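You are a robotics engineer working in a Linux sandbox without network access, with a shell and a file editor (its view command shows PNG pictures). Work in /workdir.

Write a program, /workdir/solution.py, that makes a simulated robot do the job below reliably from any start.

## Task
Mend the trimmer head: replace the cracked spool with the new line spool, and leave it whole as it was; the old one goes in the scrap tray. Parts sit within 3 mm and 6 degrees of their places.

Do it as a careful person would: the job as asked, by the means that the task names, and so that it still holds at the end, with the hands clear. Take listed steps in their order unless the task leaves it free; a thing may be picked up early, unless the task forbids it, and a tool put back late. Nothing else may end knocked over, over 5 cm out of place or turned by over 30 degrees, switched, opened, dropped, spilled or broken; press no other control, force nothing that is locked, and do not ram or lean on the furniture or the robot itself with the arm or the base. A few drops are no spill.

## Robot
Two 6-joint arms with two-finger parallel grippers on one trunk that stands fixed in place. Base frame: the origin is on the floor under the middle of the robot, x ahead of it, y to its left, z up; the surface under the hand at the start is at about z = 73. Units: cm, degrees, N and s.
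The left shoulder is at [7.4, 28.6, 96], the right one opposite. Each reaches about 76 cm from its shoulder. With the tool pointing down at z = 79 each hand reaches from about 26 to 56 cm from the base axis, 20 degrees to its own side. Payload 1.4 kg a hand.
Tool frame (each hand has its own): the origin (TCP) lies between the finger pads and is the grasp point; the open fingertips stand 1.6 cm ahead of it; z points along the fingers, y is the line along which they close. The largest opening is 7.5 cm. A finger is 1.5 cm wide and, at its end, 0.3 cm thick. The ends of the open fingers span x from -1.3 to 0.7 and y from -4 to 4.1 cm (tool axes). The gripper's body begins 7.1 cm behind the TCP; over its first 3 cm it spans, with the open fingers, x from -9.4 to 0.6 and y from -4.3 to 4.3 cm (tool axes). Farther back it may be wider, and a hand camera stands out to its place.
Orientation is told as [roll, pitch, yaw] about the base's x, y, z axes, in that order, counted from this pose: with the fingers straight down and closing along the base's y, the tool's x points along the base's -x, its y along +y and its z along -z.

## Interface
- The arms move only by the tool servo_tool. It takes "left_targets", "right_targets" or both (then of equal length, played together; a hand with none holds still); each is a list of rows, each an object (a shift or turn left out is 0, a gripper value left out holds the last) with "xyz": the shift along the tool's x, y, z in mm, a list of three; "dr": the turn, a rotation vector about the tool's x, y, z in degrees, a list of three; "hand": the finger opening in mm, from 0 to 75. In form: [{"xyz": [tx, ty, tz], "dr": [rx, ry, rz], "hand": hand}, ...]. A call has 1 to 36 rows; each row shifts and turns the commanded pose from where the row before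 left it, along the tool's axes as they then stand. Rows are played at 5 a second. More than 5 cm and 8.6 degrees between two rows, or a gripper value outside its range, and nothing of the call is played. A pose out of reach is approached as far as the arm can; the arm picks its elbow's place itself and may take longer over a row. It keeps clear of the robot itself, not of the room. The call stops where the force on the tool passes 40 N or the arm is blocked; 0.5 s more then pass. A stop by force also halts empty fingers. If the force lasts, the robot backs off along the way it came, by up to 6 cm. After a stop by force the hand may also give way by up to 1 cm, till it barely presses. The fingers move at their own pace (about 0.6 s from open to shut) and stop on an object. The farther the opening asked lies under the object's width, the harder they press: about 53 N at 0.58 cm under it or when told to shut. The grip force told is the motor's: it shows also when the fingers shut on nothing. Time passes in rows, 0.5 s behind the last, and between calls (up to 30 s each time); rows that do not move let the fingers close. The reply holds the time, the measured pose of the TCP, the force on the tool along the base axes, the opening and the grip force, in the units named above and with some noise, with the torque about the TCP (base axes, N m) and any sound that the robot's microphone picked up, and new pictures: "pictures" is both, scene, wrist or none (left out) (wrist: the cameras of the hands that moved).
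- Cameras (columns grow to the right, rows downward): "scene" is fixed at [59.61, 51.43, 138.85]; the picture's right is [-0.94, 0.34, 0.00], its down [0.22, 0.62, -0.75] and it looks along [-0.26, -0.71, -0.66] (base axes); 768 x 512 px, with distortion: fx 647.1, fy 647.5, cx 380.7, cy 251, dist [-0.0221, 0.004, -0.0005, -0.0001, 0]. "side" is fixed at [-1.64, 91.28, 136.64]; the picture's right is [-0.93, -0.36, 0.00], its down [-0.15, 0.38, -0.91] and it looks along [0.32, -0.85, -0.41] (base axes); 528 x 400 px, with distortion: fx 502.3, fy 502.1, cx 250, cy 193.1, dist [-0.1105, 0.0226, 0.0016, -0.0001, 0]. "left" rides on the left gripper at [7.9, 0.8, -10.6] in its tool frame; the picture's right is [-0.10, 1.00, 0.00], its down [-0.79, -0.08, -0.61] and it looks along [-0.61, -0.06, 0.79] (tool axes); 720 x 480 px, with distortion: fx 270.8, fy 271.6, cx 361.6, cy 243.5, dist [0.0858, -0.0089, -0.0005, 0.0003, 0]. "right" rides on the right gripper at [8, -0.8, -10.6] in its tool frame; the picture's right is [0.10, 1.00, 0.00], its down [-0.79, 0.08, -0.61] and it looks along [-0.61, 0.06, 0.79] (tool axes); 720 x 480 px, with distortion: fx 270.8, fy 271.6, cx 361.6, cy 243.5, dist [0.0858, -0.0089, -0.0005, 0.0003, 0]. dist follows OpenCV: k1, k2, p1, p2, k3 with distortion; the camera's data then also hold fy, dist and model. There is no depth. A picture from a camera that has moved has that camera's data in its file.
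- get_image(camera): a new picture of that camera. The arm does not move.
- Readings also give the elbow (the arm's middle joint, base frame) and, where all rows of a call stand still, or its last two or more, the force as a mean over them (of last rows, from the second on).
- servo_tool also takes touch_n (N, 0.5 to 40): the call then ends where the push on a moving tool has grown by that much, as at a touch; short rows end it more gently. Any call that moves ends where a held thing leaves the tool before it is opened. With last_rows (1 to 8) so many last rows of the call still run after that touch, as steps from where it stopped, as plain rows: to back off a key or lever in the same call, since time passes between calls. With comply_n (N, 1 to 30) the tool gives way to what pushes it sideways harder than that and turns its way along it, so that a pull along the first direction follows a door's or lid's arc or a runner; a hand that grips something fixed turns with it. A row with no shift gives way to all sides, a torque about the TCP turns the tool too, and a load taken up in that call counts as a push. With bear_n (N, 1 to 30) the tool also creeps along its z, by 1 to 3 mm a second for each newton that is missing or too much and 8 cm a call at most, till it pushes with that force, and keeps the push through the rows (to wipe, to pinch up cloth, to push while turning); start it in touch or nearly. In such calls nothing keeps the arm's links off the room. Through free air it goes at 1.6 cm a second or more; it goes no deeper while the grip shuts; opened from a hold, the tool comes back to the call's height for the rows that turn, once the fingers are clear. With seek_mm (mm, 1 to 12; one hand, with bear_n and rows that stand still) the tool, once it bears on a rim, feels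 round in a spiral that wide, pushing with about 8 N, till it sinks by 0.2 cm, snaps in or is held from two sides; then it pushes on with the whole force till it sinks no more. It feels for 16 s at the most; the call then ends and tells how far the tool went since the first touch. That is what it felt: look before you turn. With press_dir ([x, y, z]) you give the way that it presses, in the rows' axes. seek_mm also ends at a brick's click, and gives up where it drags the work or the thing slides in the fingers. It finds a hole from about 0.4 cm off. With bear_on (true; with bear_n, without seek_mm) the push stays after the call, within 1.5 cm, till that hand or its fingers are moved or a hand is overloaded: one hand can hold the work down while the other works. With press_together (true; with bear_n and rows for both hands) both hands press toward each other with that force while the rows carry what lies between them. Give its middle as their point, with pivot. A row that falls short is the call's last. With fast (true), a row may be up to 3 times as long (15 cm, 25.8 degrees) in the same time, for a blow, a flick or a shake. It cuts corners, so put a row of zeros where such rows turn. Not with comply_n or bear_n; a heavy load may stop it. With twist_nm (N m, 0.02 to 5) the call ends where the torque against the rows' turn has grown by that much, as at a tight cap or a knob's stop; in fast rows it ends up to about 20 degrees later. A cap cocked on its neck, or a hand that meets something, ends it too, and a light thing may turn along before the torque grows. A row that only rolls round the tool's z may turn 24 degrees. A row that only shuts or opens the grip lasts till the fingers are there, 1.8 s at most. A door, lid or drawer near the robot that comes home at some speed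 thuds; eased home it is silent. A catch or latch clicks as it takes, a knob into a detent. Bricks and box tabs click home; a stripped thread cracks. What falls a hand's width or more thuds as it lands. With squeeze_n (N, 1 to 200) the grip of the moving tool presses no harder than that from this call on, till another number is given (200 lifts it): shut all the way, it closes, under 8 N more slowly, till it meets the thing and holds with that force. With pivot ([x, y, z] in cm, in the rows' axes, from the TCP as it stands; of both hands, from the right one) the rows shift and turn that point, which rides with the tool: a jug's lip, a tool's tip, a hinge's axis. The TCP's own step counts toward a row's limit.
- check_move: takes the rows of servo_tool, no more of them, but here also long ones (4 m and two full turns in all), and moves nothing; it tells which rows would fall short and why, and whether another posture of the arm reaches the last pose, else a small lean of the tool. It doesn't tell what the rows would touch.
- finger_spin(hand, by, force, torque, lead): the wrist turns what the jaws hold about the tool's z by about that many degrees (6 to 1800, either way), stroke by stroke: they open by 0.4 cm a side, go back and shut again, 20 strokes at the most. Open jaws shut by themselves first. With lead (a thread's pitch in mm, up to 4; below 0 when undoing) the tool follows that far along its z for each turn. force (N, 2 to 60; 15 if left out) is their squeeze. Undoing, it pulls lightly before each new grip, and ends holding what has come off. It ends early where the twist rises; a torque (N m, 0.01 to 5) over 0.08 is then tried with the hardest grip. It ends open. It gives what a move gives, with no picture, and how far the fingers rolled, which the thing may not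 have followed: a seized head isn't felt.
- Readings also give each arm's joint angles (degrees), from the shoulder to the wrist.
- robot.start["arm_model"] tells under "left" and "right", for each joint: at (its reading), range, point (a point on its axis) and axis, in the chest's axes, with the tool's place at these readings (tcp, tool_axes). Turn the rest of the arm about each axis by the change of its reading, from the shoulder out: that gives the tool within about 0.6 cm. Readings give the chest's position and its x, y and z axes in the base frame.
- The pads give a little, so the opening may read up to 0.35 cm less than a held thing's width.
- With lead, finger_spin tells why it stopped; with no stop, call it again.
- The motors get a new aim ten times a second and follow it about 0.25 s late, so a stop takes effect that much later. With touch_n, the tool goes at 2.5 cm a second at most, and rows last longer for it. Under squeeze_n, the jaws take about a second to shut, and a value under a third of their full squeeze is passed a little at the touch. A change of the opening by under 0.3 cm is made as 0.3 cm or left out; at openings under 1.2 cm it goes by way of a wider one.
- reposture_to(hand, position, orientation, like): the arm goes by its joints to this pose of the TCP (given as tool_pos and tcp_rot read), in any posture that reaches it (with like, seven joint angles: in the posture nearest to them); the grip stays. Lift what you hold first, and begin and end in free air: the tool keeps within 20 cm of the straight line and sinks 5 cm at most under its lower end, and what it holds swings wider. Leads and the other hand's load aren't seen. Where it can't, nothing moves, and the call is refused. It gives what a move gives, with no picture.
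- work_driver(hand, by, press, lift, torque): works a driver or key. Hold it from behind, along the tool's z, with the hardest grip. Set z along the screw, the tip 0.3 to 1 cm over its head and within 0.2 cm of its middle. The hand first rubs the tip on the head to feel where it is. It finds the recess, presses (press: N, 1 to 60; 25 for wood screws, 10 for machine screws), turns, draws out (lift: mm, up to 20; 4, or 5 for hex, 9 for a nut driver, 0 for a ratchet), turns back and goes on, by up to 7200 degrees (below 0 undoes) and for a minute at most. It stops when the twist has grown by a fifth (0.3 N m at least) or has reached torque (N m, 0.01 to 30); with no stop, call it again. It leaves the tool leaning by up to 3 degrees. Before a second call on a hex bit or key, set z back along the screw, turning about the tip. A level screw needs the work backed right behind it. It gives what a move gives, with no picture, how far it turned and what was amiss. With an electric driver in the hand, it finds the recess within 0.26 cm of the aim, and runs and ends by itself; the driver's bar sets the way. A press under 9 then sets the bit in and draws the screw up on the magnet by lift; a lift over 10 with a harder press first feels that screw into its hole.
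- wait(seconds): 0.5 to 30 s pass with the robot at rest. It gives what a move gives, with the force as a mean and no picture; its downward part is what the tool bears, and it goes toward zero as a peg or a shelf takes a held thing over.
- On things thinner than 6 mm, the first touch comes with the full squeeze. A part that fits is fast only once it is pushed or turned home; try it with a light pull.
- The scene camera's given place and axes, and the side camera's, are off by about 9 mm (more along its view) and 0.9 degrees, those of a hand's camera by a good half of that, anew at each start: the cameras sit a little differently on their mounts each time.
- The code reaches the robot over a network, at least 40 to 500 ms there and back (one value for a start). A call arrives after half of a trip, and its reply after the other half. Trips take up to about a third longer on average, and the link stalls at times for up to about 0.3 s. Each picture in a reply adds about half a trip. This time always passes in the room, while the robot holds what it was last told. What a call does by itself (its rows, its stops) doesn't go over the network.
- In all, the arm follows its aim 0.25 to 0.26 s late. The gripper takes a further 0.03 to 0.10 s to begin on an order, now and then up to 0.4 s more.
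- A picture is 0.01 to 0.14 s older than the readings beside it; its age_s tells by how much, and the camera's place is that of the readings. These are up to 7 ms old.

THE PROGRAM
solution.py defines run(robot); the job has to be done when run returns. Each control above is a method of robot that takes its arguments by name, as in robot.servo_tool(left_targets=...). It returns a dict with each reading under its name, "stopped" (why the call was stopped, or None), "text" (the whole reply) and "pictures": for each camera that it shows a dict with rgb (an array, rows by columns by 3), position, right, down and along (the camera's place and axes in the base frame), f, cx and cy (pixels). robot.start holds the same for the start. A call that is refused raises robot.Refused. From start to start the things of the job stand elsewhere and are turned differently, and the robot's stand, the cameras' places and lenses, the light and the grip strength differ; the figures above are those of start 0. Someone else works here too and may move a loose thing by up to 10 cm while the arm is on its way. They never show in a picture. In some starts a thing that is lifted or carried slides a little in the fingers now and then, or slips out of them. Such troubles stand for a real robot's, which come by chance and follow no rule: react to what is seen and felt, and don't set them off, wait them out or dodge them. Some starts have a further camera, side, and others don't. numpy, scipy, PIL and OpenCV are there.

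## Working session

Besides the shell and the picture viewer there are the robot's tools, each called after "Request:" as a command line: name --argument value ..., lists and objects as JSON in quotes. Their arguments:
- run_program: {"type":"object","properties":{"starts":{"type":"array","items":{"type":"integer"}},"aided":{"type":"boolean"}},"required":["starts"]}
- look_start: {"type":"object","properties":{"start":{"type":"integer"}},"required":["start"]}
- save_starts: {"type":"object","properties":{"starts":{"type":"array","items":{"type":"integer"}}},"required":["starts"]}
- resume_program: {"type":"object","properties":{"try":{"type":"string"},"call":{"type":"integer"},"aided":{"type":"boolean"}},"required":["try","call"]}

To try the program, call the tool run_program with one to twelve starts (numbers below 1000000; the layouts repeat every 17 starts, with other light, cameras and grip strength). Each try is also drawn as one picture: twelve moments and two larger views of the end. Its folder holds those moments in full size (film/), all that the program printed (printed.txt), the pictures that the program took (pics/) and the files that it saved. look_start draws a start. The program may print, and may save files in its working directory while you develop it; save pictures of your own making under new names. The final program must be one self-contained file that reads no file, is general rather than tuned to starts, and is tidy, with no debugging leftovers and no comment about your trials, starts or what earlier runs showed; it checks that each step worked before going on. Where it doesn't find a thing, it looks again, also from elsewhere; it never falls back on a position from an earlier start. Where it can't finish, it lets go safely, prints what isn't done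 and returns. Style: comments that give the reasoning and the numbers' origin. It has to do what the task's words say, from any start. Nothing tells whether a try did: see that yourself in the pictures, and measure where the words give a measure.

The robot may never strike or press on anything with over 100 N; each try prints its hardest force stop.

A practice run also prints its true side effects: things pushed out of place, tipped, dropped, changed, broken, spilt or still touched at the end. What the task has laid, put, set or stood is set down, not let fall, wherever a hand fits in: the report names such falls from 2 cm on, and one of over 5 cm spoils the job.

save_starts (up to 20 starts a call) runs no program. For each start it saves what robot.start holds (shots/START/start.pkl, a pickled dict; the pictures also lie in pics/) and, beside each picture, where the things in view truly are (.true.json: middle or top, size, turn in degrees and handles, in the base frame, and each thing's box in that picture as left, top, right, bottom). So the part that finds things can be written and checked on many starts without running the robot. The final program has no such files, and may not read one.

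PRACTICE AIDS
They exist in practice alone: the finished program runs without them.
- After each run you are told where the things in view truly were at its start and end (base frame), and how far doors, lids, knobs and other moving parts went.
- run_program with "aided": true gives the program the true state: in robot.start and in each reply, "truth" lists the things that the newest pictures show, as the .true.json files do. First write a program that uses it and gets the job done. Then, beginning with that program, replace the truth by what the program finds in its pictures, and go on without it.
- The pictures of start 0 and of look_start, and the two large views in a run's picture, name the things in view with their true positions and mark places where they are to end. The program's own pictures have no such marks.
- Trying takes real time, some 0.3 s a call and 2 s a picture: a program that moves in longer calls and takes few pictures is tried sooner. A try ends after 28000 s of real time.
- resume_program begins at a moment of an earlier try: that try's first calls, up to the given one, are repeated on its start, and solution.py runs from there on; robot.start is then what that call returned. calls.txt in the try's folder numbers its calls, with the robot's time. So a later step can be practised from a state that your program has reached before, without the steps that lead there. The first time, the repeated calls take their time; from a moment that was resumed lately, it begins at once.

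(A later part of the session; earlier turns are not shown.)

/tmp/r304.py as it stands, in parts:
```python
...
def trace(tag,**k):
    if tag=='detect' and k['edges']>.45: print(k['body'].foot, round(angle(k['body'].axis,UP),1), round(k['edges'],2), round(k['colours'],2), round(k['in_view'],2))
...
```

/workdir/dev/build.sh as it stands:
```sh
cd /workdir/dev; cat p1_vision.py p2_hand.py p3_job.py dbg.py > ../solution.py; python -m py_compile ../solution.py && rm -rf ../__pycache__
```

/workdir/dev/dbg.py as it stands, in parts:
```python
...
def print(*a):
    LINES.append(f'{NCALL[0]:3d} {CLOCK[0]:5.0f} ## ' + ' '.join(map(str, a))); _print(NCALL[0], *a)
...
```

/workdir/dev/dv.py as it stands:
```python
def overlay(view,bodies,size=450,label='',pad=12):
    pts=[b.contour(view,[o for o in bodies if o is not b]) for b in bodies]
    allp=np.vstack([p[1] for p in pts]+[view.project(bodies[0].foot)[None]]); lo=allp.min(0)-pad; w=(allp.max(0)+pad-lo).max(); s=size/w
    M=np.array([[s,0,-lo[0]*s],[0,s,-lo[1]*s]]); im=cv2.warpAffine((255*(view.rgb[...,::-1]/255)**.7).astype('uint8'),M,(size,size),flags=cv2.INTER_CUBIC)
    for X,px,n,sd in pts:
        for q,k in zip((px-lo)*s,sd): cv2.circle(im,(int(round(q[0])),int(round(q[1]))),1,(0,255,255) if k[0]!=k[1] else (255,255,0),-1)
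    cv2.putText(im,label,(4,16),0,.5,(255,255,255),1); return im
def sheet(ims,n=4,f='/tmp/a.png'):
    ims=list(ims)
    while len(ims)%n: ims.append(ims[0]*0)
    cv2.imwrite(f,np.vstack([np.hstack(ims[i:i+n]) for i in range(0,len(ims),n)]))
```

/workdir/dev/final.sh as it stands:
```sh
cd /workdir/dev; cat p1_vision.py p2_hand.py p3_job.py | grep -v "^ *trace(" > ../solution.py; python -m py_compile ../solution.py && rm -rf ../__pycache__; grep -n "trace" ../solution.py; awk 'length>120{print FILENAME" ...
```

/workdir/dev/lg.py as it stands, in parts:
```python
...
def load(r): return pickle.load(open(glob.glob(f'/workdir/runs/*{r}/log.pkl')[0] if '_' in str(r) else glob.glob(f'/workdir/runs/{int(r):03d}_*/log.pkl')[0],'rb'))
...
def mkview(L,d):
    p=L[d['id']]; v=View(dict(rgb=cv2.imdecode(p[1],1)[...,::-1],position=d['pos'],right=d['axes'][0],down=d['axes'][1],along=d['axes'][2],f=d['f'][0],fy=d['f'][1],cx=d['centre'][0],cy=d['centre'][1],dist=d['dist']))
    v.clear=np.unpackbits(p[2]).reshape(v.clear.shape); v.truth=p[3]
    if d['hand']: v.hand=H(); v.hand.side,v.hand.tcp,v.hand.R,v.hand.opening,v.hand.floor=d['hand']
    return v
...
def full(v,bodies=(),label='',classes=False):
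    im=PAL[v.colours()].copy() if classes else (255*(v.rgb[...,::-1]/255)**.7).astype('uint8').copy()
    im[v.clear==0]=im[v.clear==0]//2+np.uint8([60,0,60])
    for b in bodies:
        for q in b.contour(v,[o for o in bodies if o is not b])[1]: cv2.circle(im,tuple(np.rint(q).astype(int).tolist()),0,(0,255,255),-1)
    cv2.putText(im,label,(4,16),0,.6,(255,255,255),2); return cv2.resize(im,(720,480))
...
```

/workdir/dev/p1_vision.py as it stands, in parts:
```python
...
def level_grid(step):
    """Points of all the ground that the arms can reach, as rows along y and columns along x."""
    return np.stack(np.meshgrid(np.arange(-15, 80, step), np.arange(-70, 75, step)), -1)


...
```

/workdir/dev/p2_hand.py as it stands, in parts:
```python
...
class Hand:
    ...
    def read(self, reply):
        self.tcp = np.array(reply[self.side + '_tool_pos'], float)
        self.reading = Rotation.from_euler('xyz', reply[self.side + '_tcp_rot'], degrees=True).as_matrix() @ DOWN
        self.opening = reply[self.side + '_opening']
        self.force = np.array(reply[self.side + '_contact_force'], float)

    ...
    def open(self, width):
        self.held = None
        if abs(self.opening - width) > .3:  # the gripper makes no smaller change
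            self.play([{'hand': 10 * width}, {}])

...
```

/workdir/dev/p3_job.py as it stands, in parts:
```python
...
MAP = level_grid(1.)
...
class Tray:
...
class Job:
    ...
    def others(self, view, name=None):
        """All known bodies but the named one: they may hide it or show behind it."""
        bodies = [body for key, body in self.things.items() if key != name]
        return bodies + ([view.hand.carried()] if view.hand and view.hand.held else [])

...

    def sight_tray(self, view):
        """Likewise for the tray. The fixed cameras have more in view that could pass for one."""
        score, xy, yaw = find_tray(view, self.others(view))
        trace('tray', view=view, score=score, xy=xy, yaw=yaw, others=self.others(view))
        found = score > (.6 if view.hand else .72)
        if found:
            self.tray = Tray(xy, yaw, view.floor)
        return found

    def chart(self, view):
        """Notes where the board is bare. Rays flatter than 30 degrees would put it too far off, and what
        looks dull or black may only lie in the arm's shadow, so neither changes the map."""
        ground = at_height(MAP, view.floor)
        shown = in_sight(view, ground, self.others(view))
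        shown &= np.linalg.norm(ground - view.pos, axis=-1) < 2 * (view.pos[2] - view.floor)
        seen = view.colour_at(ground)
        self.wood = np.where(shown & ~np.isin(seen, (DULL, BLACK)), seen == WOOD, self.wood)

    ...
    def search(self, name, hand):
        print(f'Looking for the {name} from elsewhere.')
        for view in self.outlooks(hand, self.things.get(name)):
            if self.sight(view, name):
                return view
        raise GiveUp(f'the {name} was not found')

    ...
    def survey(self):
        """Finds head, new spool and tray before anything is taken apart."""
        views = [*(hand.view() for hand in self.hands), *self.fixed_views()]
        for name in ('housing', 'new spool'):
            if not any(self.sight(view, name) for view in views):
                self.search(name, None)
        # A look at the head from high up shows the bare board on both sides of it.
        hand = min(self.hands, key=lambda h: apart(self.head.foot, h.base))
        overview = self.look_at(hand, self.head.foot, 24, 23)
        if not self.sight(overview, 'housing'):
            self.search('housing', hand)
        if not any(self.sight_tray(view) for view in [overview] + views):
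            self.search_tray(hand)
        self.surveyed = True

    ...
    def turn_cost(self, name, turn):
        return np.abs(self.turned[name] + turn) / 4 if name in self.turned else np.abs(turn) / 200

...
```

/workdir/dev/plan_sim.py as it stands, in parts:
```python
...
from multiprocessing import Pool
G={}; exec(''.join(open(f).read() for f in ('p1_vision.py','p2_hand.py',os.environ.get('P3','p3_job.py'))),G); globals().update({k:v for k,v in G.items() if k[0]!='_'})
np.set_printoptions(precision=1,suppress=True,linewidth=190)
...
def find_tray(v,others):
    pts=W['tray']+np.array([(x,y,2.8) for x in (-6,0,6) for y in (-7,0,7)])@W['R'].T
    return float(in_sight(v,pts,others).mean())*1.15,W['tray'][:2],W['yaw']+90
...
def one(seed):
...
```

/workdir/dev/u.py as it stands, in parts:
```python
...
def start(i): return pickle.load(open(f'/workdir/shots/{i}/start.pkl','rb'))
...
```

```bash
cd /workdir/dev; python leaf.py 037; grep -E "tray|lookout|place|grip|##" ../runs/037_start334/trace.txt | cut -c1-170; grep -E "tray|lookout" ../runs/037_start317/trace.txt | cut -c1-170
```

```text
037_start317/ layout 11 3.5 88 left [27. 41. 86.]
037_start318/ layout 12 4.4 75 left [43. 17. 76.]
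037_start334/ layout 11 2.4 87 left [42. 28. 91.]
037_start335/ layout 12 4.2 76 left [43. 17. 76.]
037_start351/ layout 11 2.5 80 left [27. 41. 86.]
  5     0 lookout tcp [25.79 27.11 97.09] rpy [ 0. 10. 10.] middle [24.57 21.31 73.95] cost -8.13
  8    12 tray #7 0.29 [ 44.4 -10.6] 32 None
  8    12 tray #8 0.42 [24.15 21.8 ] -92 None
  8    12 tray #10 0.61 [ 47.1 -17.8] -50 None
  8    12 grip cover left [  0.   0. -40.] 4.17
 20    36 place 5.1 board [37.    4.   74.03] 0
 30    57 grip knob left [  0.   5. -40.] 3.08
 43    78 place 2.57 board [37.   28.   73.95] 0
 52    96 grip cracked spool right [  0. -30. 120.] 17.71
 67   129 place 7.06 tray [ 47.1 -17.8  74.6] -100
 68   129 lookout tcp [ 25.28 -17.69  89.38] rpy [ -0.4  -30.71  50.47] middle [ 47.1 -17.8  77. ] cost -6.21
 71   136 tray #90 0.52 [23.7  15.95] -92 None
 71   136 ## Looking for the tray from elsewhere.
 72   136 lookout tcp [ 34.62 -33.78  93.38] rpy [ -0.45 -30.44   0.5 ] middle [ 47.1 -17.8  74.2] cost -3.65
 74   143 tray #94 0.43 [ 42.15 -20.5 ] -48 None
 75   143 tray #96 0.8 [12.   49.25] -44 None
 75   143 ## Setback: the tray was not beside the hand.
 75   143 place 32.59 board [49.    8.   74.38] -70
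 85   168 tray #150 0.19 [42.15 33.5 ] 72 None
 85   168 grip cracked spool left [-0. 20. 80.] 20.68
 99   206 place 8.93 tray [11.27 50.65 74.6 ] 0
100   206 lookout tcp [21.63 42.47 93.77] rpy [-0.13 20.35 19.91] middle [12.   49.25 77.  ] cost -4.43
103   216 tray #173 0.92 [12.   48.35] -48 None
103   216 place 12.33 tray [11.37 49.8  74.98] -40
105   220 tray #178 0.78 [12.   50.15] -40 None
105   220 place 6.32 tray [11.17 51.5  74.98] 0
112   238 tray #188 0.94 [11.55 50.15] -44 None
112   238 grip new spool left [  0.   0. -30.] 0.17
117   250 ## Setback: the new spool was not where it had been.
119   254 grip new spool left [  0.   0. -30.] 0.19
132   274 place 0.15 housing [23.95 21.31 77.8 ] -10
133   274 lookout tcp [25.77 33.   89.04] rpy [-0.15 -0.02  0.2 ] middle [23.95 21.31 77.38] cost -9.6
148   302 grip knob left [  0.   5. -40.] 1.07
161   324 place 0.25 housing [23.45 20.5  79.81] 0
174   344 grip cover left [  0.   5. -30.] 4.9
186   364 place 2.8 housing [23.22 20.61 79.39] -10
199   387 grip cover left [  0.  10. -40.] 0.76
217   421 ## The head is mended and the old spool is in the tray.
  5     0 lookout tcp [25.73 26.72 96.75] rpy [0. 0. 0.] middle [24.27 20.97 73.91] cost -7.94
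  8     9 tray #7 0.37 [ 46.65 -10.6 ] -44 None
  8     9 tray #8 0.28 [ 43.5  -11.95] -66 None
  8     9 tray #10 0.52 [22.8 -7. ] -46 None
  8     9 tray #12 0.44 [ 51.6 -23.2] 48 None
  8     9 tray #14 0.94 [12.9  49.25] -50 None
 66    95 place 7.95 tray [11.94 50.4  74.6 ] 90
 67    95 lookout tcp [-4.21 47.19 93.78] rpy [ -0.25  15.58 100.05] middle [12.9  49.25 77.  ] cost -5.27
 70   105 tray #93 0.58 [11.1  51.05] -36 None
 70   105 ## Looking for the tray from elsewhere.
 71   105 lookout tcp [ 1.19 49.41 93.75] rpy [ -0.25  16.98 100.04] middle [12.9  49.25 74.2 ] cost -4.45
 73   108 tray #97 0.46 [11.1  51.05] -48 None
 74   108 tray #99 0.58 [25.05 17.3 ] 40 None
 75   108 tray #101 0.98 [12.9  49.25] -42 None
 75   108 ## Setback: the tray was not beside the hand.
 75   108 place 8.24 tray [12.12 50.63 74.6 ] 90
 76   108 lookout tcp [17.91 46.07 93.77] rpy [-0.05 15.45 10.1 ] middle [12.9  49.25 77.  ] cost -5.91
 78   116 tray #106 0.88 [12.  49.7] -42 None
 78   116 place 6.98 tray [11.22 51.08 74.27] 90
 80   120 tray #111 0.81 [11.55 50.15] -46 None
 80   120 place 5.47 tray [10.87 51.58 74.27] 90
 87   135 tray #121 0.88 [12.   50.15] -40 None
181   271 ## The head is mended and the old spool is in the tray.
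```

```bash
cd /workdir/dev; python - <<'E'
s=open('p3_job.py').read()
old=s[s.index("    def sight_tray(self, view):"):s.index("    def chart(self, view):")]
new='''    def sight_tray(self, *views):
        """Likewise for the tray, by the picture that shows it best. A tray scores about 0.8 to 1, and other
        corners up to 0.6; the fixed cameras have more in view that could pass for one."""
        best_margin = 0.
        for view in views:
            score, xy, yaw = find_tray(view, self.others(view))
            trace('tray', view=view, score=score, xy=xy, yaw=yaw, others=self.others(view))
            margin = score - (.62 if view.hand else .72)
            if margin > best_margin:
                self.tray, best_margin = Tray(xy, yaw, view.floor), margin
        return best_margin > 0

'''
s=s.replace(old,new)
s=s.replace("if not any(self.sight_tray(view) for view in [overview] + views):","if not self.sight_tray(overview, *views):")
s=s.replace("""        return np.abs(self.turned[name] + turn) / 4 if name""","""        return np.abs(self.turned[name] + turn) / 2 if name""")
open('p3_job.py','w').write(s)
E
cat > /tmp/ts.py <<'E'
import glob,re,json,numpy as np
TR={}
for f in glob.glob('/workdir/shots/*/**/*true*',recursive=True):
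    s=int(f.split('/')[3])%17
    d=json.load(open(f)); d=d if isinstance(d,list) else next(v for v in d.values() if isinstance(v,list))
    for t in d:
        if t['name']=='scrap tray' and 'centre' in t: TR[s]=np.array(t['centre'][:2])
rows=[]
for f in sorted(glob.glob('/workdir/runs/0[23]*/trace.txt')):
    s=int(re.search(r'start(\d+)',f)[1]); first=None
    for l in open(f):
        m=re.match(r'\s*(\d+)\s+\d+ tray #(\d+) (\S+) \[(.*?)\] (\S+)',l)
        if m:
            first=first or m[1]
            rows.append((m[1]==first,float(m[3]),np.linalg.norm(np.array(m[4].split(),float)-TR[s%17]),f[14:27],m[2]))
for early in (True,False):
    t=np.array([r[1] for r in rows if r[0]==early and r[2]<6]); w=sorted([r[1:] for r in rows if r[0]==early and r[2]>=6])[::-1]
    print('survey' if early else 'later',len(t),'true pct',np.percentile(t,[0,1,3,5,10,25,50]).round(2),'false',[(x[0],round(x[1]),x[2],x[3]) for x in w[:8]])
E
python /tmp/ts.py; python plan_sim.py 120 240 | cut -c1-260
```

```text
survey 142 true pct [0.34 0.35 0.41 0.45 0.49 0.68 0.8 ] false [(0.63, 72, '026_start130/', '12'), (0.61, 75, '037_start334/', '10'), (0.59, 29, '029_start5/tr', '12'), (0.56, 57, '037_start351/', '10'), (0.54, 29, '021_start117/', '16'), (0.53, 29, '026_start134/', '14'), (0.53, 26, '030_start141/', '8'), (0.52, 57, '037_start317/', '10')]
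later 396 true pct [0.41 0.5  0.61 0.62 0.66 0.75 0.84] false [(0.58, 34, '037_start317/', '99'), (0.58, 29, '033_start164/', '16'), (0.52, 35, '037_start334/', '90'), (0.51, 30, '021_start113/', '406'), (0.43, 76, '037_start334/', '94'), (0.37, 19, '021_start113/', '90'), (0.36, 19, '021_start113/', '266'), (0.35, 30, '033_start164/', '24')]
Counter({'ok': 119, 'the setbacks do not end': 1})
146 the setbacks do not end -33 [ 21. -29.] [ 19. -52.] [ 47. -12.] (14, 26, 43) [5, 9, 30] (np.float64(0.5), 'right', array([ 42., -29.,  94.]), -11, 'cracked spool') 0.0 4.0 (np.float64(0.09), 'housing') coR knR crR neR 18
208 ok -44 [ 28. -25.] [ 14. -49.] [ 43. -13.] (21, 21, 39) [11, 5, 27] (0,) 0.5 0.6 (np.float64(0.21), 'housing') coR knR crR neR knR coR coR 0
```

```bash
cd /workdir/dev; python - <<'E'
s=open('p3_job.py').read()
s=s.replace("(.62 if view.hand else .72)","(.6 if view.hand else .72)")
s=s.replace('''A tray scores about 0.8 to 1, and other
        corners up to 0.6; the fixed cameras have more in view that could pass for one."""''','''The bar is two sides of the rim and
        part of a third, and higher for the fixed cameras, which have more in view that could pass for one."""''')
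open('p3_job.py','w').write(s)
E
sh final.sh; grep -n -A12 "def sight_tray" ../solution.py; wc -l ../solution.py; grep -n -i -E "start [0-9]|trial|earlier run|debug|open\(.*['\"]r|pickle" ../solution.py; md5sum ../solution.py
```

```text
870:    def sight_tray(self, *views):
871-        """Likewise for the tray, by the picture that shows it best. The bar is two sides of the rim and
872-        part of a third, and higher for the fixed cameras, which have more in view that could pass for one."""
873-        best_margin = 0.
874-        for view in views:
875-            score, xy, yaw = find_tray(view, self.others(view))
876-            margin = score - (.6 if view.hand else .72)
877-            if margin > best_margin:
878-                self.tray, best_margin = Tray(xy, yaw, view.floor), margin
879-        return best_margin > 0
880-
881-    def chart(self, view):
882-        """Notes where the board is bare. Rays flatter than 30 degrees would put it too far off, and what
1418 ../solution.py
616b36bb598d717da2c4ee455a3025d7  ../solution.py
```

Request:
run_program --starts '[408,409,410,411,412,413,414,415,416,417,418,419]'

```text
start 408: the program ran to its end; ended at 317 s after 206 calls; force stops 0; side effects: none; picture: runs/038_start408/film.png
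truly, at the start (base frame, cm): trimmer head middle [47.6, -9.0, 77.4], turned -103.0 degrees; new line spool middle [33.1, -26.4, 76.2], turned -163.0 degrees; bump knob middle [47.6, -9.0, 81.8], turned -103.0 degrees; head cover middle [47.6, -9.0, 81.0], turned -103.0 degrees; scrap tray top [48.5, 8.5, 74.6], turned 91.0 degrees; trimmer head board middle [41.5, -13.7, 73.6], turned -89.0 degrees; scrap tray middle [48.5, 8.5, 75.6], turned -89.0 degrees
truly, at the end (base frame, cm): trimmer head middle [47.6, -9.0, 77.4], turned -103.0 degrees; new line spool middle [47.6, -9.0, 79.6], turned -152.0 degrees; bump knob middle [47.6, -9.1, 81.8], turned -111.0 degrees; head cover middle [47.6, -9.0, 81.0], turned -103.0 degrees; cracked spool middle [47.8, 10.1, 76.6], turned -103.0 degrees; scrap tray top [48.5, 8.5, 74.6], turned 91.0 degrees; trimmer head board middle [41.5, -13.7, 73.6], turned -89.0 degrees
Setback: the knob slipped from the fingers.
The head is mended and the old spool is in the tray.

start 409: the program ran to its end; ended at 283 s after 174 calls; force stops 0; side effects: none; picture: runs/038_start409/film.png
truly, at the start (base frame, cm): trimmer head middle [44.9, 8.3, 77.4], turned -49.0 degrees; new line spool middle [42.5, -7.9, 76.2], turned 105.0 degrees; bump knob middle [44.9, 8.3, 81.8], turned -49.0 degrees; head cover middle [44.9, 8.3, 81.0], turned -49.0 degrees; scrap tray top [52.9, 26.9, 74.6], turned 88.0 degrees; scrap tray middle [52.9, 26.9, 75.6], turned -92.0 degrees; trimmer head board middle [44.8, 5.1, 73.6], turned -92.0 degrees
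truly, at the end (base frame, cm): trimmer head middle [44.9, 8.3, 77.4], turned -49.0 degrees; new line spool middle [44.9, 8.3, 79.6], turned 115.0 degrees; bump knob middle [45.0, 8.4, 81.8], turned -50.0 degrees; head cover middle [44.9, 8.3, 81.0], turned -49.0 degrees; cracked spool middle [52.6, 26.9, 76.6], turned -39.0 degrees; scrap tray top [52.9, 26.9, 74.6], turned 88.0 degrees; scrap tray middle [52.9, 26.9, 75.6], turned -92.0 degrees
The head is mended and the old spool is in the tray.

start 410: the program ran to its end; ended at 361 s after 247 calls; force stops 0; side effects: none; picture: runs/038_start410/film.png
truly, at the start (base frame, cm): trimmer head middle [36.8, -5.1, 77.4], turned -87.0 degrees; new line spool middle [36.4, -28.3, 76.2], turned 142.0 degrees; bump knob middle [36.8, -5.1, 81.8], turned -87.0 degrees; head cover middle [36.8, -5.1, 81.0], turned -87.0 degrees; scrap tray top [47.0, 14.4, 74.6], turned 90.0 degrees; trimmer head board middle [39.5, -7.6, 73.6], turned -90.0 degrees; scrap tray middle [47.0, 14.4, 75.6], turned -90.0 degrees; trimmer head leaflet middle [70.6, -7.2, 86.3], turned -96.0 degrees
truly, at the end (base frame, cm): trimmer head middle [36.8, -5.1, 77.4], turned -87.0 degrees; new line spool middle [36.8, -5.1, 79.6], turned 162.0 degrees; bump knob middle [36.8, -5.1, 81.8], turned -84.0 degrees; head cover middle [36.8, -5.1, 81.0], turned -82.0 degrees; cracked spool middle [46.9, 14.8, 76.6], turned -79.0 degrees; scrap tray top [47.0, 14.4, 74.6], turned 90.0 degrees
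Setback: the cracked spool slipped from the fingers.
Setback: the cover was not where it had been.
The head is mended and the old spool is in the tray.

start 411: the program ran to its end; ended at 372 s after 222 calls; force stops 0; side effects: none; picture: runs/038_start411/film.png
truly, at the start (base frame, cm): trimmer head middle [47.0, -13.2, 77.4], turned -93.0 degrees; new line spool middle [42.9, -33.8, 76.2], turned 79.0 degrees; bump knob middle [47.0, -13.2, 81.8], turned -93.0 degrees; head cover middle [47.0, -13.2, 81.0], turned -93.0 degrees; scrap tray top [53.8, 15.3, 74.6], turned 92.0 degrees; trimmer head board middle [46.9, -6.9, 73.6], turned -88.0 degrees; scrap tray middle [53.8, 15.3, 75.6], turned -88.0 degrees
truly, at the end (base frame, cm): trimmer head middle [47.0, -13.2, 77.4], turned -93.0 degrees; new line spool middle [47.1, -13.2, 79.6], turned 91.0 degrees; bump knob middle [47.0, -13.2, 81.8], turned -95.0 degrees; head cover middle [47.0, -13.2, 81.0], turned -92.0 degrees; cracked spool middle [53.0, 15.2, 76.6], turned -73.0 degrees; scrap tray top [53.8, 15.3, 74.6], turned 91.0 degrees
Setback: no hand reaches the cracked spool and a place for it.
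Looking for the tray from elsewhere.
Setback: the tray was not beside the hand.
Setback: the knob was not where it had been.
The head is mended and the old spool is in the tray.

start 412: the program ran to its end; ended at 303 s after 177 calls; force stops 0; side effects: none; picture: runs/038_start412/film.png
truly, at the start (base frame, cm): trimmer head middle [35.9, -2.2, 77.4], turned -109.0 degrees; new line spool middle [34.9, -21.1, 76.2], turned -143.0 degrees; bump knob middle [35.9, -2.2, 81.8], turned -109.0 degrees; head cover middle [35.9, -2.2, 81.0], turned -109.0 degrees; scrap tray top [49.3, 16.6, 74.6], turned 88.0 degrees; scrap tray middle [49.3, 16.6, 75.6], turned -92.0 degrees; trimmer head board middle [41.0, -5.0, 73.6], turned -92.0 degrees; trimmer head leaflet middle [71.5, -1.8, 86.3], turned -89.0 degrees
truly, at the end (base frame, cm): trimmer head middle [35.9, -2.2, 77.4], turned -109.0 degrees; new line spool middle [36.0, -2.2, 79.6], turned -124.0 degrees; bump knob middle [35.9, -2.1, 81.8], turned -109.0 degrees; head cover middle [35.9, -2.2, 81.0], turned -110.0 degrees; cracked spool middle [49.2, 17.0, 76.6], turned -89.0 degrees; scrap tray top [49.3, 16.6, 74.6], turned 88.0 degrees
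The head is mended and the old spool is in the tray.

start 413: the program ran to its end; ended at 316 s after 184 calls; force stops 0; side effects: none; picture: runs/038_start413/film.png
truly, at the start (base frame, cm): trimmer head middle [44.9, 0.2, 77.4], turned -113.0 degrees; new line spool middle [42.9, -24.6, 76.2], turned -166.0 degrees; bump knob middle [44.9, 0.2, 81.8], turned -113.0 degrees; head cover middle [44.9, 0.2, 81.0], turned -113.0 degrees; scrap tray top [57.9, 21.6, 74.6], turned 89.0 degrees; trimmer head board middle [49.9, -0.2, 73.6], turned -91.0 degrees; scrap tray middle [57.9, 21.6, 75.6], turned -91.0 degrees
truly, at the end (base frame, cm): trimmer head middle [44.9, 0.2, 77.4], turned -113.0 degrees; new line spool middle [44.9, 0.3, 79.6], turned -146.0 degrees; bump knob middle [44.9, 0.2, 81.8], turned -113.0 degrees; head cover middle [44.9, 0.2, 81.0], turned -113.0 degrees; cracked spool middle [57.3, 21.7, 76.6], turned -93.0 degrees; scrap tray top [57.9, 21.6, 74.6], turned 89.0 degrees
The head is mended and the old spool is in the tray.

start 414: the program ran to its end; ended at 328 s after 185 calls; force stops 0; side effects: none; picture: runs/038_start414/film.png
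truly, at the start (base frame, cm): trimmer head middle [36.3, -6.5, 77.4], turned -91.0 degrees; new line spool middle [49.7, -23.8, 76.2], turned -162.0 degrees; bump knob middle [36.3, -6.5, 81.8], turned -91.0 degrees; head cover middle [36.3, -6.5, 81.0], turned -91.0 degrees; scrap tray top [46.2, 20.7, 74.6], turned 92.0 degrees; trimmer head board middle [39.5, -1.6, 73.6], turned -88.0 degrees; scrap tray middle [46.2, 20.7, 75.6], turned -88.0 degrees
truly, at the end (base frame, cm): trimmer head middle [36.3, -6.5, 77.4], turned -91.0 degrees; new line spool middle [36.3, -6.5, 79.6], turned -128.0 degrees; bump knob middle [36.3, -6.5, 81.8], turned -91.0 degrees; head cover middle [36.3, -6.5, 81.0], turned -92.0 degrees; cracked spool middle [46.2, 20.8, 76.6], turned -61.0 degrees; scrap tray top [46.2, 20.7, 74.6], turned 92.0 degrees; scrap tray middle [46.2, 20.7, 75.6], turned -88.0 degrees
Setback: the new spool was not where it had been.
The head is mended and the old spool is in the tray.

start 415: the program ran to its end; ended at 275 s after 177 calls; force stops 0; side effects: none; picture: runs/038_start415/film.png
truly, at the start (base frame, cm): trimmer head middle [31.7, 6.4, 77.4], turned -102.0 degrees; new line spool middle [43.5, -19.6, 76.2], turned -106.0 degrees; bump knob middle [31.7, 6.4, 81.8], turned -102.0 degrees; head cover middle [31.7, 6.4, 81.0], turned -102.0 degrees; scrap tray top [44.1, 25.9, 74.6], turned 87.0 degrees; trimmer head board middle [35.4, 4.3, 73.6], turned -93.0 degrees; scrap tray middle [44.1, 25.9, 75.6], turned -93.0 degrees; trimmer head leaflet middle [66.3, -1.6, 86.3], turned -88.0 degrees
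truly, at the end (base frame, cm): trimmer head middle [31.7, 6.4, 77.4], turned -102.0 degrees; new line spool middle [31.7, 6.4, 79.6], turned -76.0 degrees; bump knob middle [31.8, 6.4, 81.8], turned -108.0 degrees; head cover middle [31.7, 6.4, 81.0], turned -103.0 degrees; cracked spool middle [44.1, 26.3, 76.6], turned -75.0 degrees; scrap tray top [44.1, 25.9, 74.6], turned 87.0 degrees; scrap tray middle [44.1, 25.9, 75.6], turned -93.0 degrees
Setback: the knob slipped from the fingers.
The head is mended and the old spool is in the tray.

start 416: the program ran to its end; ended at 284 s after 179 calls; force stops 0; side effects: none; picture: runs/038_start416/film.png
truly, at the start (base frame, cm): trimmer head middle [39.2, 2.1, 77.4], turned -68.0 degrees; new line spool middle [34.2, -23.8, 76.2], turned 89.0 degrees; bump knob middle [39.2, 2.1, 81.8], turned -68.0 degrees; head cover middle [39.2, 2.1, 81.0], turned -68.0 degrees; scrap tray top [40.3, 24.4, 74.6], turned 89.0 degrees; trimmer head board middle [32.5, 2.5, 73.6], turned -91.0 degrees; scrap tray middle [40.3, 24.4, 75.6], turned -91.0 degrees; trimmer head leaflet middle [62.6, -1.3, 86.3], turned -88.0 degrees
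truly, at the end (base frame, cm): trimmer head middle [39.2, 2.1, 77.4], turned -68.0 degrees; new line spool middle [39.2, 2.1, 79.6], turned 109.0 degrees; bump knob middle [39.2, 2.1, 81.8], turned -68.0 degrees; head cover middle [39.2, 2.1, 81.0], turned -67.0 degrees; cracked spool middle [40.0, 25.4, 76.6], turned -38.0 degrees; scrap tray top [40.3, 24.4, 74.6], turned 89.0 degrees; scrap tray middle [40.3, 24.4, 75.6], turned -91.0 degrees
The head is mended and the old spool is in the tray.

start 417: the program ran to its end; ended at 317 s after 196 calls; force stops 0; side effects: none; picture: runs/038_start417/film.png
truly, at the start (base frame, cm): trimmer head middle [31.1, -6.8, 77.4], turned -102.0 degrees; new line spool middle [44.6, -25.4, 76.2], turned 129.0 degrees; bump knob middle [31.1, -6.8, 81.8], turned -102.0 degrees; head cover middle [31.1, -6.8, 81.0], turned -102.0 degrees; scrap tray top [44.6, 15.6, 74.6], turned 89.0 degrees; scrap tray middle [44.6, 15.6, 75.6], turned -91.0 degrees; trimmer head board middle [36.8, -6.3, 73.6], turned -91.0 degrees; trimmer head leaflet middle [67.3, -0.5, 86.3], turned -89.0 degrees
truly, at the end (base frame, cm): trimmer head middle [31.2, -6.8, 77.4], turned -102.0 degrees; new line spool middle [31.1, -6.7, 79.6], turned 160.0 degrees; bump knob middle [31.2, -6.7, 81.8], turned -101.0 degrees; head cover middle [31.2, -6.8, 81.0], turned -102.0 degrees; cracked spool middle [45.3, 17.1, 76.6], turned -70.0 degrees; scrap tray top [44.6, 15.6, 74.6], turned 89.0 degrees; scrap tray middle [44.6, 15.6, 75.6], turned -91.0 degrees
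Setback: the new spool slipped from the fingers.
The head is mended and the old spool is in the tray.

start 418: the program ran to its end; ended at 292 s after 182 calls; force stops 0; side effects: none; picture: runs/038_start418/film.png
truly, at the start (base frame, cm): trimmer head middle [36.1, 2.9, 77.4], turned -115.0 degrees; new line spool middle [38.4, -23.6, 76.2], turned -153.0 degrees; bump knob middle [36.1, 2.9, 81.8], turned -115.0 degrees; head cover middle [36.1, 2.9, 81.0], turned -115.0 degrees; scrap tray top [47.8, 23.6, 74.6], turned 90.0 degrees; trimmer head board middle [40.3, 1.6, 73.6], turned -90.0 degrees; scrap tray middle [47.8, 23.6, 75.6], turned -90.0 degrees
truly, at the end (base frame, cm): trimmer head middle [36.1, 2.9, 77.4], turned -115.0 degrees; new line spool middle [36.1, 3.0, 79.6], turned -153.0 degrees; bump knob middle [36.1, 2.9, 81.8], turned -115.0 degrees; head cover middle [36.1, 2.9, 81.0], turned -115.0 degrees; cracked spool middle [47.8, 24.0, 76.6], turned -126.0 degrees; scrap tray top [47.8, 23.6, 74.6], turned 90.0 degrees; scrap tray middle [47.8, 23.6, 75.6], turned -90.0 degrees
The head is mended and the old spool is in the tray.

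start 419: the program ran to its end; ended at 285 s after 178 calls; force stops 0; side effects: none; picture: runs/038_start419/film.png
truly, at the start (base frame, cm): trimmer head middle [23.7, 21.3, 77.4], turned -34.0 degrees; new line spool middle [38.0, 15.3, 76.2], turned -60.0 degrees; bump knob middle [23.8, 21.3, 81.8], turned -35.0 degrees; head cover middle [23.7, 21.3, 81.0], turned -34.0 degrees; scrap tray top [12.5, 49.0, 74.6], turned 134.0 degrees; trimmer head leaflet middle [39.0, 54.0, 86.3], turned -48.0 degrees; trimmer head board middle [22.2, 28.1, 73.6], turned -46.0 degrees; scrap tray middle [12.5, 49.0, 75.6], turned -46.0 degrees
truly, at the end (base frame, cm): trimmer head middle [23.7, 21.3, 77.4], turned -34.0 degrees; new line spool middle [23.7, 21.3, 79.6], turned -80.0 degrees; bump knob middle [23.7, 21.3, 81.8], turned -36.0 degrees; head cover middle [23.7, 21.3, 81.0], turned -35.0 degrees; cracked spool middle [11.6, 50.5, 76.6], turned 56.0 degrees; scrap tray top [12.5, 49.0, 74.6], turned 134.0 degrees; trimmer head leaflet middle [39.0, 54.0, 86.3], turned -48.0 degrees; scrap tray middle [12.5, 49.0, 75.6], turned -46.0 degrees; trimmer head board middle [22.2, 28.1, 73.6], turned -46.0 degrees
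Setback: the cover was not where it had been.
The head is mended and the old spool is in the tray.
```

```bash
cd /workdir/dev; sh build.sh; ls ../runs/038_start411/pics | grep png | head -12
```

```text
000_left.png
000_right.png
000_scene.png
000_side.png
001_left.png
002_right.png
003_scene.png
004_side.png
005_right.png
009_right.png
012_right.png
015_right.png
```

Request:
run_program --starts '[411]'

```text
start 411: the program ran to its end; ended at 357 s after 220 calls; force stops 0; side effects: none; picture: runs/039_start411/film.png
truly, at the start (base frame, cm): trimmer head middle [47.0, -13.2, 77.4], turned -93.0 degrees; new line spool middle [42.9, -33.8, 76.2], turned 79.0 degrees; bump knob middle [47.0, -13.2, 81.8], turned -93.0 degrees; head cover middle [47.0, -13.2, 81.0], turned -93.0 degrees; scrap tray top [53.8, 15.3, 74.6], turned 92.0 degrees; trimmer head board middle [46.9, -6.9, 73.6], turned -88.0 degrees; scrap tray middle [53.8, 15.3, 75.6], turned -88.0 degrees
truly, at the end (base frame, cm): trimmer head middle [47.0, -13.2, 77.4], turned -93.0 degrees; new line spool middle [47.0, -13.3, 79.6], turned 79.0 degrees; bump knob middle [47.0, -13.3, 81.8], turned -93.0 degrees; head cover middle [47.0, -13.2, 81.0], turned -92.0 degrees; cracked spool middle [52.9, 15.7, 76.6], turned -73.0 degrees; scrap tray top [53.8, 15.3, 74.6], turned 91.0 degrees
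85 Setback: no hand reaches the cracked spool and a place for it.
103 Looking for the tray from elsewhere.
108 Setback: the tray was not beside the hand.
220 The head is mended and the old spool is in the tray.
```

```bash
cd /workdir/dev; grep -E "tray|lookout|place|grip|##" ../runs/039_start411/trace.txt | cut -c1-170 | head -50
```

```text
  5     0 lookout tcp [ 38.93 -16.01  96.39] rpy [ 0. -5. 10.] middle [ 46.29 -12.88  73.39] cost -10.0
  8     9 tray #8 0.82 [51.15 15.05] 86 None
  8     9 tray #9 0.36 [ 16.05 -11.95] 82 None
  8     9 tray #10 0.87 [50.25 14.15] 84 None
  8     9 tray #12 0.48 [45.3 11.9] 2 None
  8     9 tray #14 0.93 [53.85 15.5 ] -92 None
  8     9 grip cover right [  0. -10.  20.] 4.11
 20    29 place 3.01 board [39.    0.   73.94] 0
 30    46 grip knob right [  0. -15.  30.] 5.2
 43    63 place 3.47 board [ 39.   -24.    73.85] 0
 53    78 grip cracked spool right [  0. -10.  20.] 1000.7
 54    78 lookout tcp [36.56 10.97 97.31] rpy [  0.  -5. -70.] middle [30.43  0.89 74.31] cost -9.59
 58    90 lookout tcp [34.19 19.74 96.49] rpy [  0.   0. -10.] middle [41.71 17.   73.49] cost -11.13
 61    95 lookout tcp [24.32 21.98 96.27] rpy [   0.   -5. -100.] middle [22.09 16.5  73.27] cost -9.67
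 64   100 lookout tcp [ 36.56 -10.97  96.99] rpy [ 0. -5. 90.] middle [30.43 -0.89 73.99] cost -9.61
 68   117 lookout tcp [ 34.19 -19.74  96.28] rpy [ 0.  5. 50.] middle [ 41.71 -17.    73.28] cost -11.34
 71   121 lookout tcp [ 36.   -30.5   97.01] rpy [  0.   0. -20.] middle [ 43.42 -36.6   74.01] cost -10.93
 74   125 lookout tcp [ 33.83 -41.19  97.09] rpy [ -0.  -5. -60.] middle [ 35.11 -54.43  74.09] cost -10.88
 77   129 lookout tcp [ 24.32 -38.02  97.21] rpy [  0.   0. -80.] middle [ 22.09 -43.5   74.21] cost -9.41
 80   132 lookout tcp [ 26.   -30.    97.34] rpy [ 0.  5. 20.] middle [ 27.   -30.    74.34] cost -11.67
 83   139 lookout tcp [ 24.32 -21.98  96.88] rpy [ 0.  0. 70.] middle [ 22.09 -16.5   73.88] cost -9.73
 85   145 ## Setback: no hand reaches the cracked spool and a place for it.
 85   145 grip cracked spool left [ -0. -30. -40.] 20.12
 99   174 place 6.19 tray [50.25 14.15 74.17] 20
100   174 lookout tcp [35.14  4.08 89.44] rpy [  0.26 -29.61 -20.38] middle [50.25 14.15 76.57] cost -6.86
103   178 tray #295 0.55 [52.05 14.6 ] -88 None
103   178 ## Looking for the tray from elsewhere.
104   178 lookout tcp [30.66  8.07 93.44] rpy [  0.53 -29.87 -30.51] middle [50.25 14.15 73.77] cost -4.12
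106   181 tray #299 0.53 [52.05 14.6 ] -84 None
107   181 tray #301 0.7 [ 48.45 -12.4 ] 66 None
108   181 tray #303 1.0 [53.85 15.5 ] -92 None
108   181 ## Setback: the tray was not beside the hand.
108   181 place 6.12 tray [53.85 15.5  74.6 ] 20
109   181 lookout tcp [31.82 14.73 89.44] rpy [  0.17 -29.42 -50.33] middle [53.85 15.5  77.  ] cost -7.51
111   187 tray #308 0.64 [52.5  15.95] 0 None
111   187 place 6.03 tray [52.5  15.95 74.84] 20
113   191 tray #313 0.79 [52.95 15.5 ] -90 None
113   191 place 6.26 tray [52.95 15.5  74.84] 20
120   205 tray #363 0.66 [52.95 15.5 ] -86 None
120   205 grip new spool right [ -0.  -5. -10.] 2.85
134   234 place 0.65 housing [ 47.2  -13.69  77.86] 0
135   234 lookout tcp [ 42.3  -31.06  88.96] rpy [ 0.06 -4.85  0.12] middle [ 47.2  -13.69  77.44] cost -11.65
149   253 grip knob right [ 0. -5. 50.] 1.5
162   274 place 2.07 housing [ 47.1  -13.55  79.89] 0
175   290 grip cover right [  0. -10.  30.] 1.52
187   308 place 0.54 housing [ 47.25 -13.54  79.49] 0
202   329 grip cover right [ 0. -5. 40.] 0.34
220   357 ## The head is mended and the old spool is in the tray.
```

```bash
cd /workdir/runs; for d in 0[23]*; do s=${d##*start}; if [ $((s%17)) = 3 ] && [ -f $d/trace.txt ]; then echo $d; grep -E "place|grip|##" $d/trace.txt | head -9 | cut -c11-100 | tr '\n' ';' | tr -s ' '; echo; fi; done; grep -l "no hand reaches\|no place in reach" */printed.txt
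```

```text
020_start105
grip cover right [ 0. -10. 30.] 3.79;place 3.45 board [39. 0. 73.98] 0;grip knob right [ 0. -10. 30.] 4.34;place 3.11 board [ 51. -28. 73.98] 0;grip cracked spool right [ 0. -30. 30.] 33.66;place 32.67 board [53. 0. 73.68] -20;grip cracked spool left [ -0. -30. -30.] 16.06;place 6.86 tray [51.6 15.5 74.18] 10;place 6.71 tray [53.4 15.05 74.54] 10;
021_start122
grip cover right [ 0. -10. 30.] 4.12;place 3.99 board [39. 0. 73.91] 0;grip knob right [ 0. -10. 30.] 4.34;place 3.2 board [ 51. -28. 73.86] 0;grip cracked spool right [ 0. -30. 30.] 33.26;place 27.05 board [37. 20. 73.57] 20;grip cracked spool left [ 0. -10. -20.] 4.89;place 2.17 tray [51.6 15.05 74.03] 0;place 3.18 tray [52. 15.9 74.36] 0;
029_start3
grip cover right [ 0. -10. 30.] 3.72;place 3.75 board [39. 2. 73.95] 0;## Setback: the cover slipped from the fingers.;grip cover right [ 0. -5. 60.] 23.9;place 4.02 board [39. 2. 73.95] 0;grip knob right [ 0. -10. 0.] 5.11;place 7.36 board [ 53. -30. 73.96] 0;## Setback: the knob slipped from the fingers.;## Looking for the knob from elsewhere.;
030_start139
grip cover right [ 0. -10. 30.] 3.64;place 2.89 board [39. 2. 73.98] 0;grip knob right [ 0. -15. 30.] 5.22;place 3.65 board [ 39. -24. 73.87] 0;grip cracked spool right [ 0. -30. 20.] 41.57;place 31.91 board [53. 0. 73.62] 0;grip cracked spool left [ -0. -30. -30.] 16.05;place 6.59 tray [52.95 13.7 74.22] 10;place 6.49 tray [52.05 16.4 74.58] 10;
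031_start156
grip cover right [ 0. -10. 30.] 3.52;place 3.12 board [39. 0. 73.97] 0;grip knob right [ 0. -15. 30.] 5.07;place 3.43 board [ 39. -24. 73.9] 0;grip cracked spool right [ 0. -30. 30.] 33.65;place 32.65 board [53. 0. 73.7] -20;grip cracked spool left [ -0. -30. -30.] 16.05;place 6.68 tray [52.95 14.15 74.26] 10;place 6.78 tray [52.5 16.4 74.55] 10;
034_start173
grip cover right [ 0. -10. 30.] 3.66;place 2.96 board [39. 2. 73.95] 0;grip knob right [ 0. -15. 30.] 5.22;place 3.64 board [ 39. -24. 73.87] 0;grip cracked spool right [ 0. -25. 20.] 41.95;place 34.11 board [53. 0. 73.68] 10;grip cracked spool left [ 0. -25. -30.] 12.23;place 4.53 tray [52.95 15.05 74.37] 10;## Looking for the tray from elsewhere.;
039_start411
grip cover right [ 0. -10. 20.] 4.11;place 3.01 board [39. 0. 73.94] 0;grip knob right [ 0. -15. 30.] 5.2;place 3.47 board [ 39. -24. 73.85] 0;grip cracked spool right [ 0. -10. 20.] 1000.7;## Setback: no hand reaches the cracked spool and a place for it.;grip cracked spool left [ -0. -30. -40.] 20.12;place 6.19 tray [50.25 14.15 74.17] 20;## Looking for the tray from elsewhere.;
019_start38/printed.txt
021_start114/printed.txt
025_start235/printed.txt
027_start13/printed.txt
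029_start10/printed.txt
033_start163/printed.txt
033_start181/printed.txt
035_start303/printed.txt
035_start304/printed.txt
038_start411/printed.txt
039_start411/printed.txt
```

```bash
cd /workdir/dev; python - <<'E'
import sys; sys.argv=['x']
exec(open('/workdir/dev/lg.py').read().split("if __name__")[0])
L=load('039_start411'); MAP=level_grid(1.); ims=[]
for i,e in enumerate(L):
    if e[0]=='wood' and len(ims)<3:
        w=np.unpackbits(e[1])[:MAP.shape[0]*MAP.shape[1]].reshape(MAP.shape[:2]); ims.append(cv2.resize(np.dstack([w*255]*3).astype('uint8'),None,fx=4,fy=4,interpolation=0)); print(i,e[2])
cv2.imwrite('/tmp/b.png',np.hstack(ims))
ims=[]
for i in (8,295,299,308):
    v=mkview(L,L[i][1]); ims+= [full(v,[],str(i))]
    if i==8: ims.append(full(v,[],str(i),True))
b=cv2.imread('/tmp/b.png'); ims.append(cv2.resize(b,(720,480))); sheet(ims,2)
E
```

```text
30 (np.float64(3.011986858024288), 'board', array([39.  ,  0.  , 73.94]), np.int64(0))
59 (np.float64(3.4659735973519172), 'board', array([ 39.  , -24.  ,  73.85]), np.int64(0))
290 (np.float64(6.189961245927148), 'tray', array([50.25, 14.15, 74.17]), np.int64(20))
```

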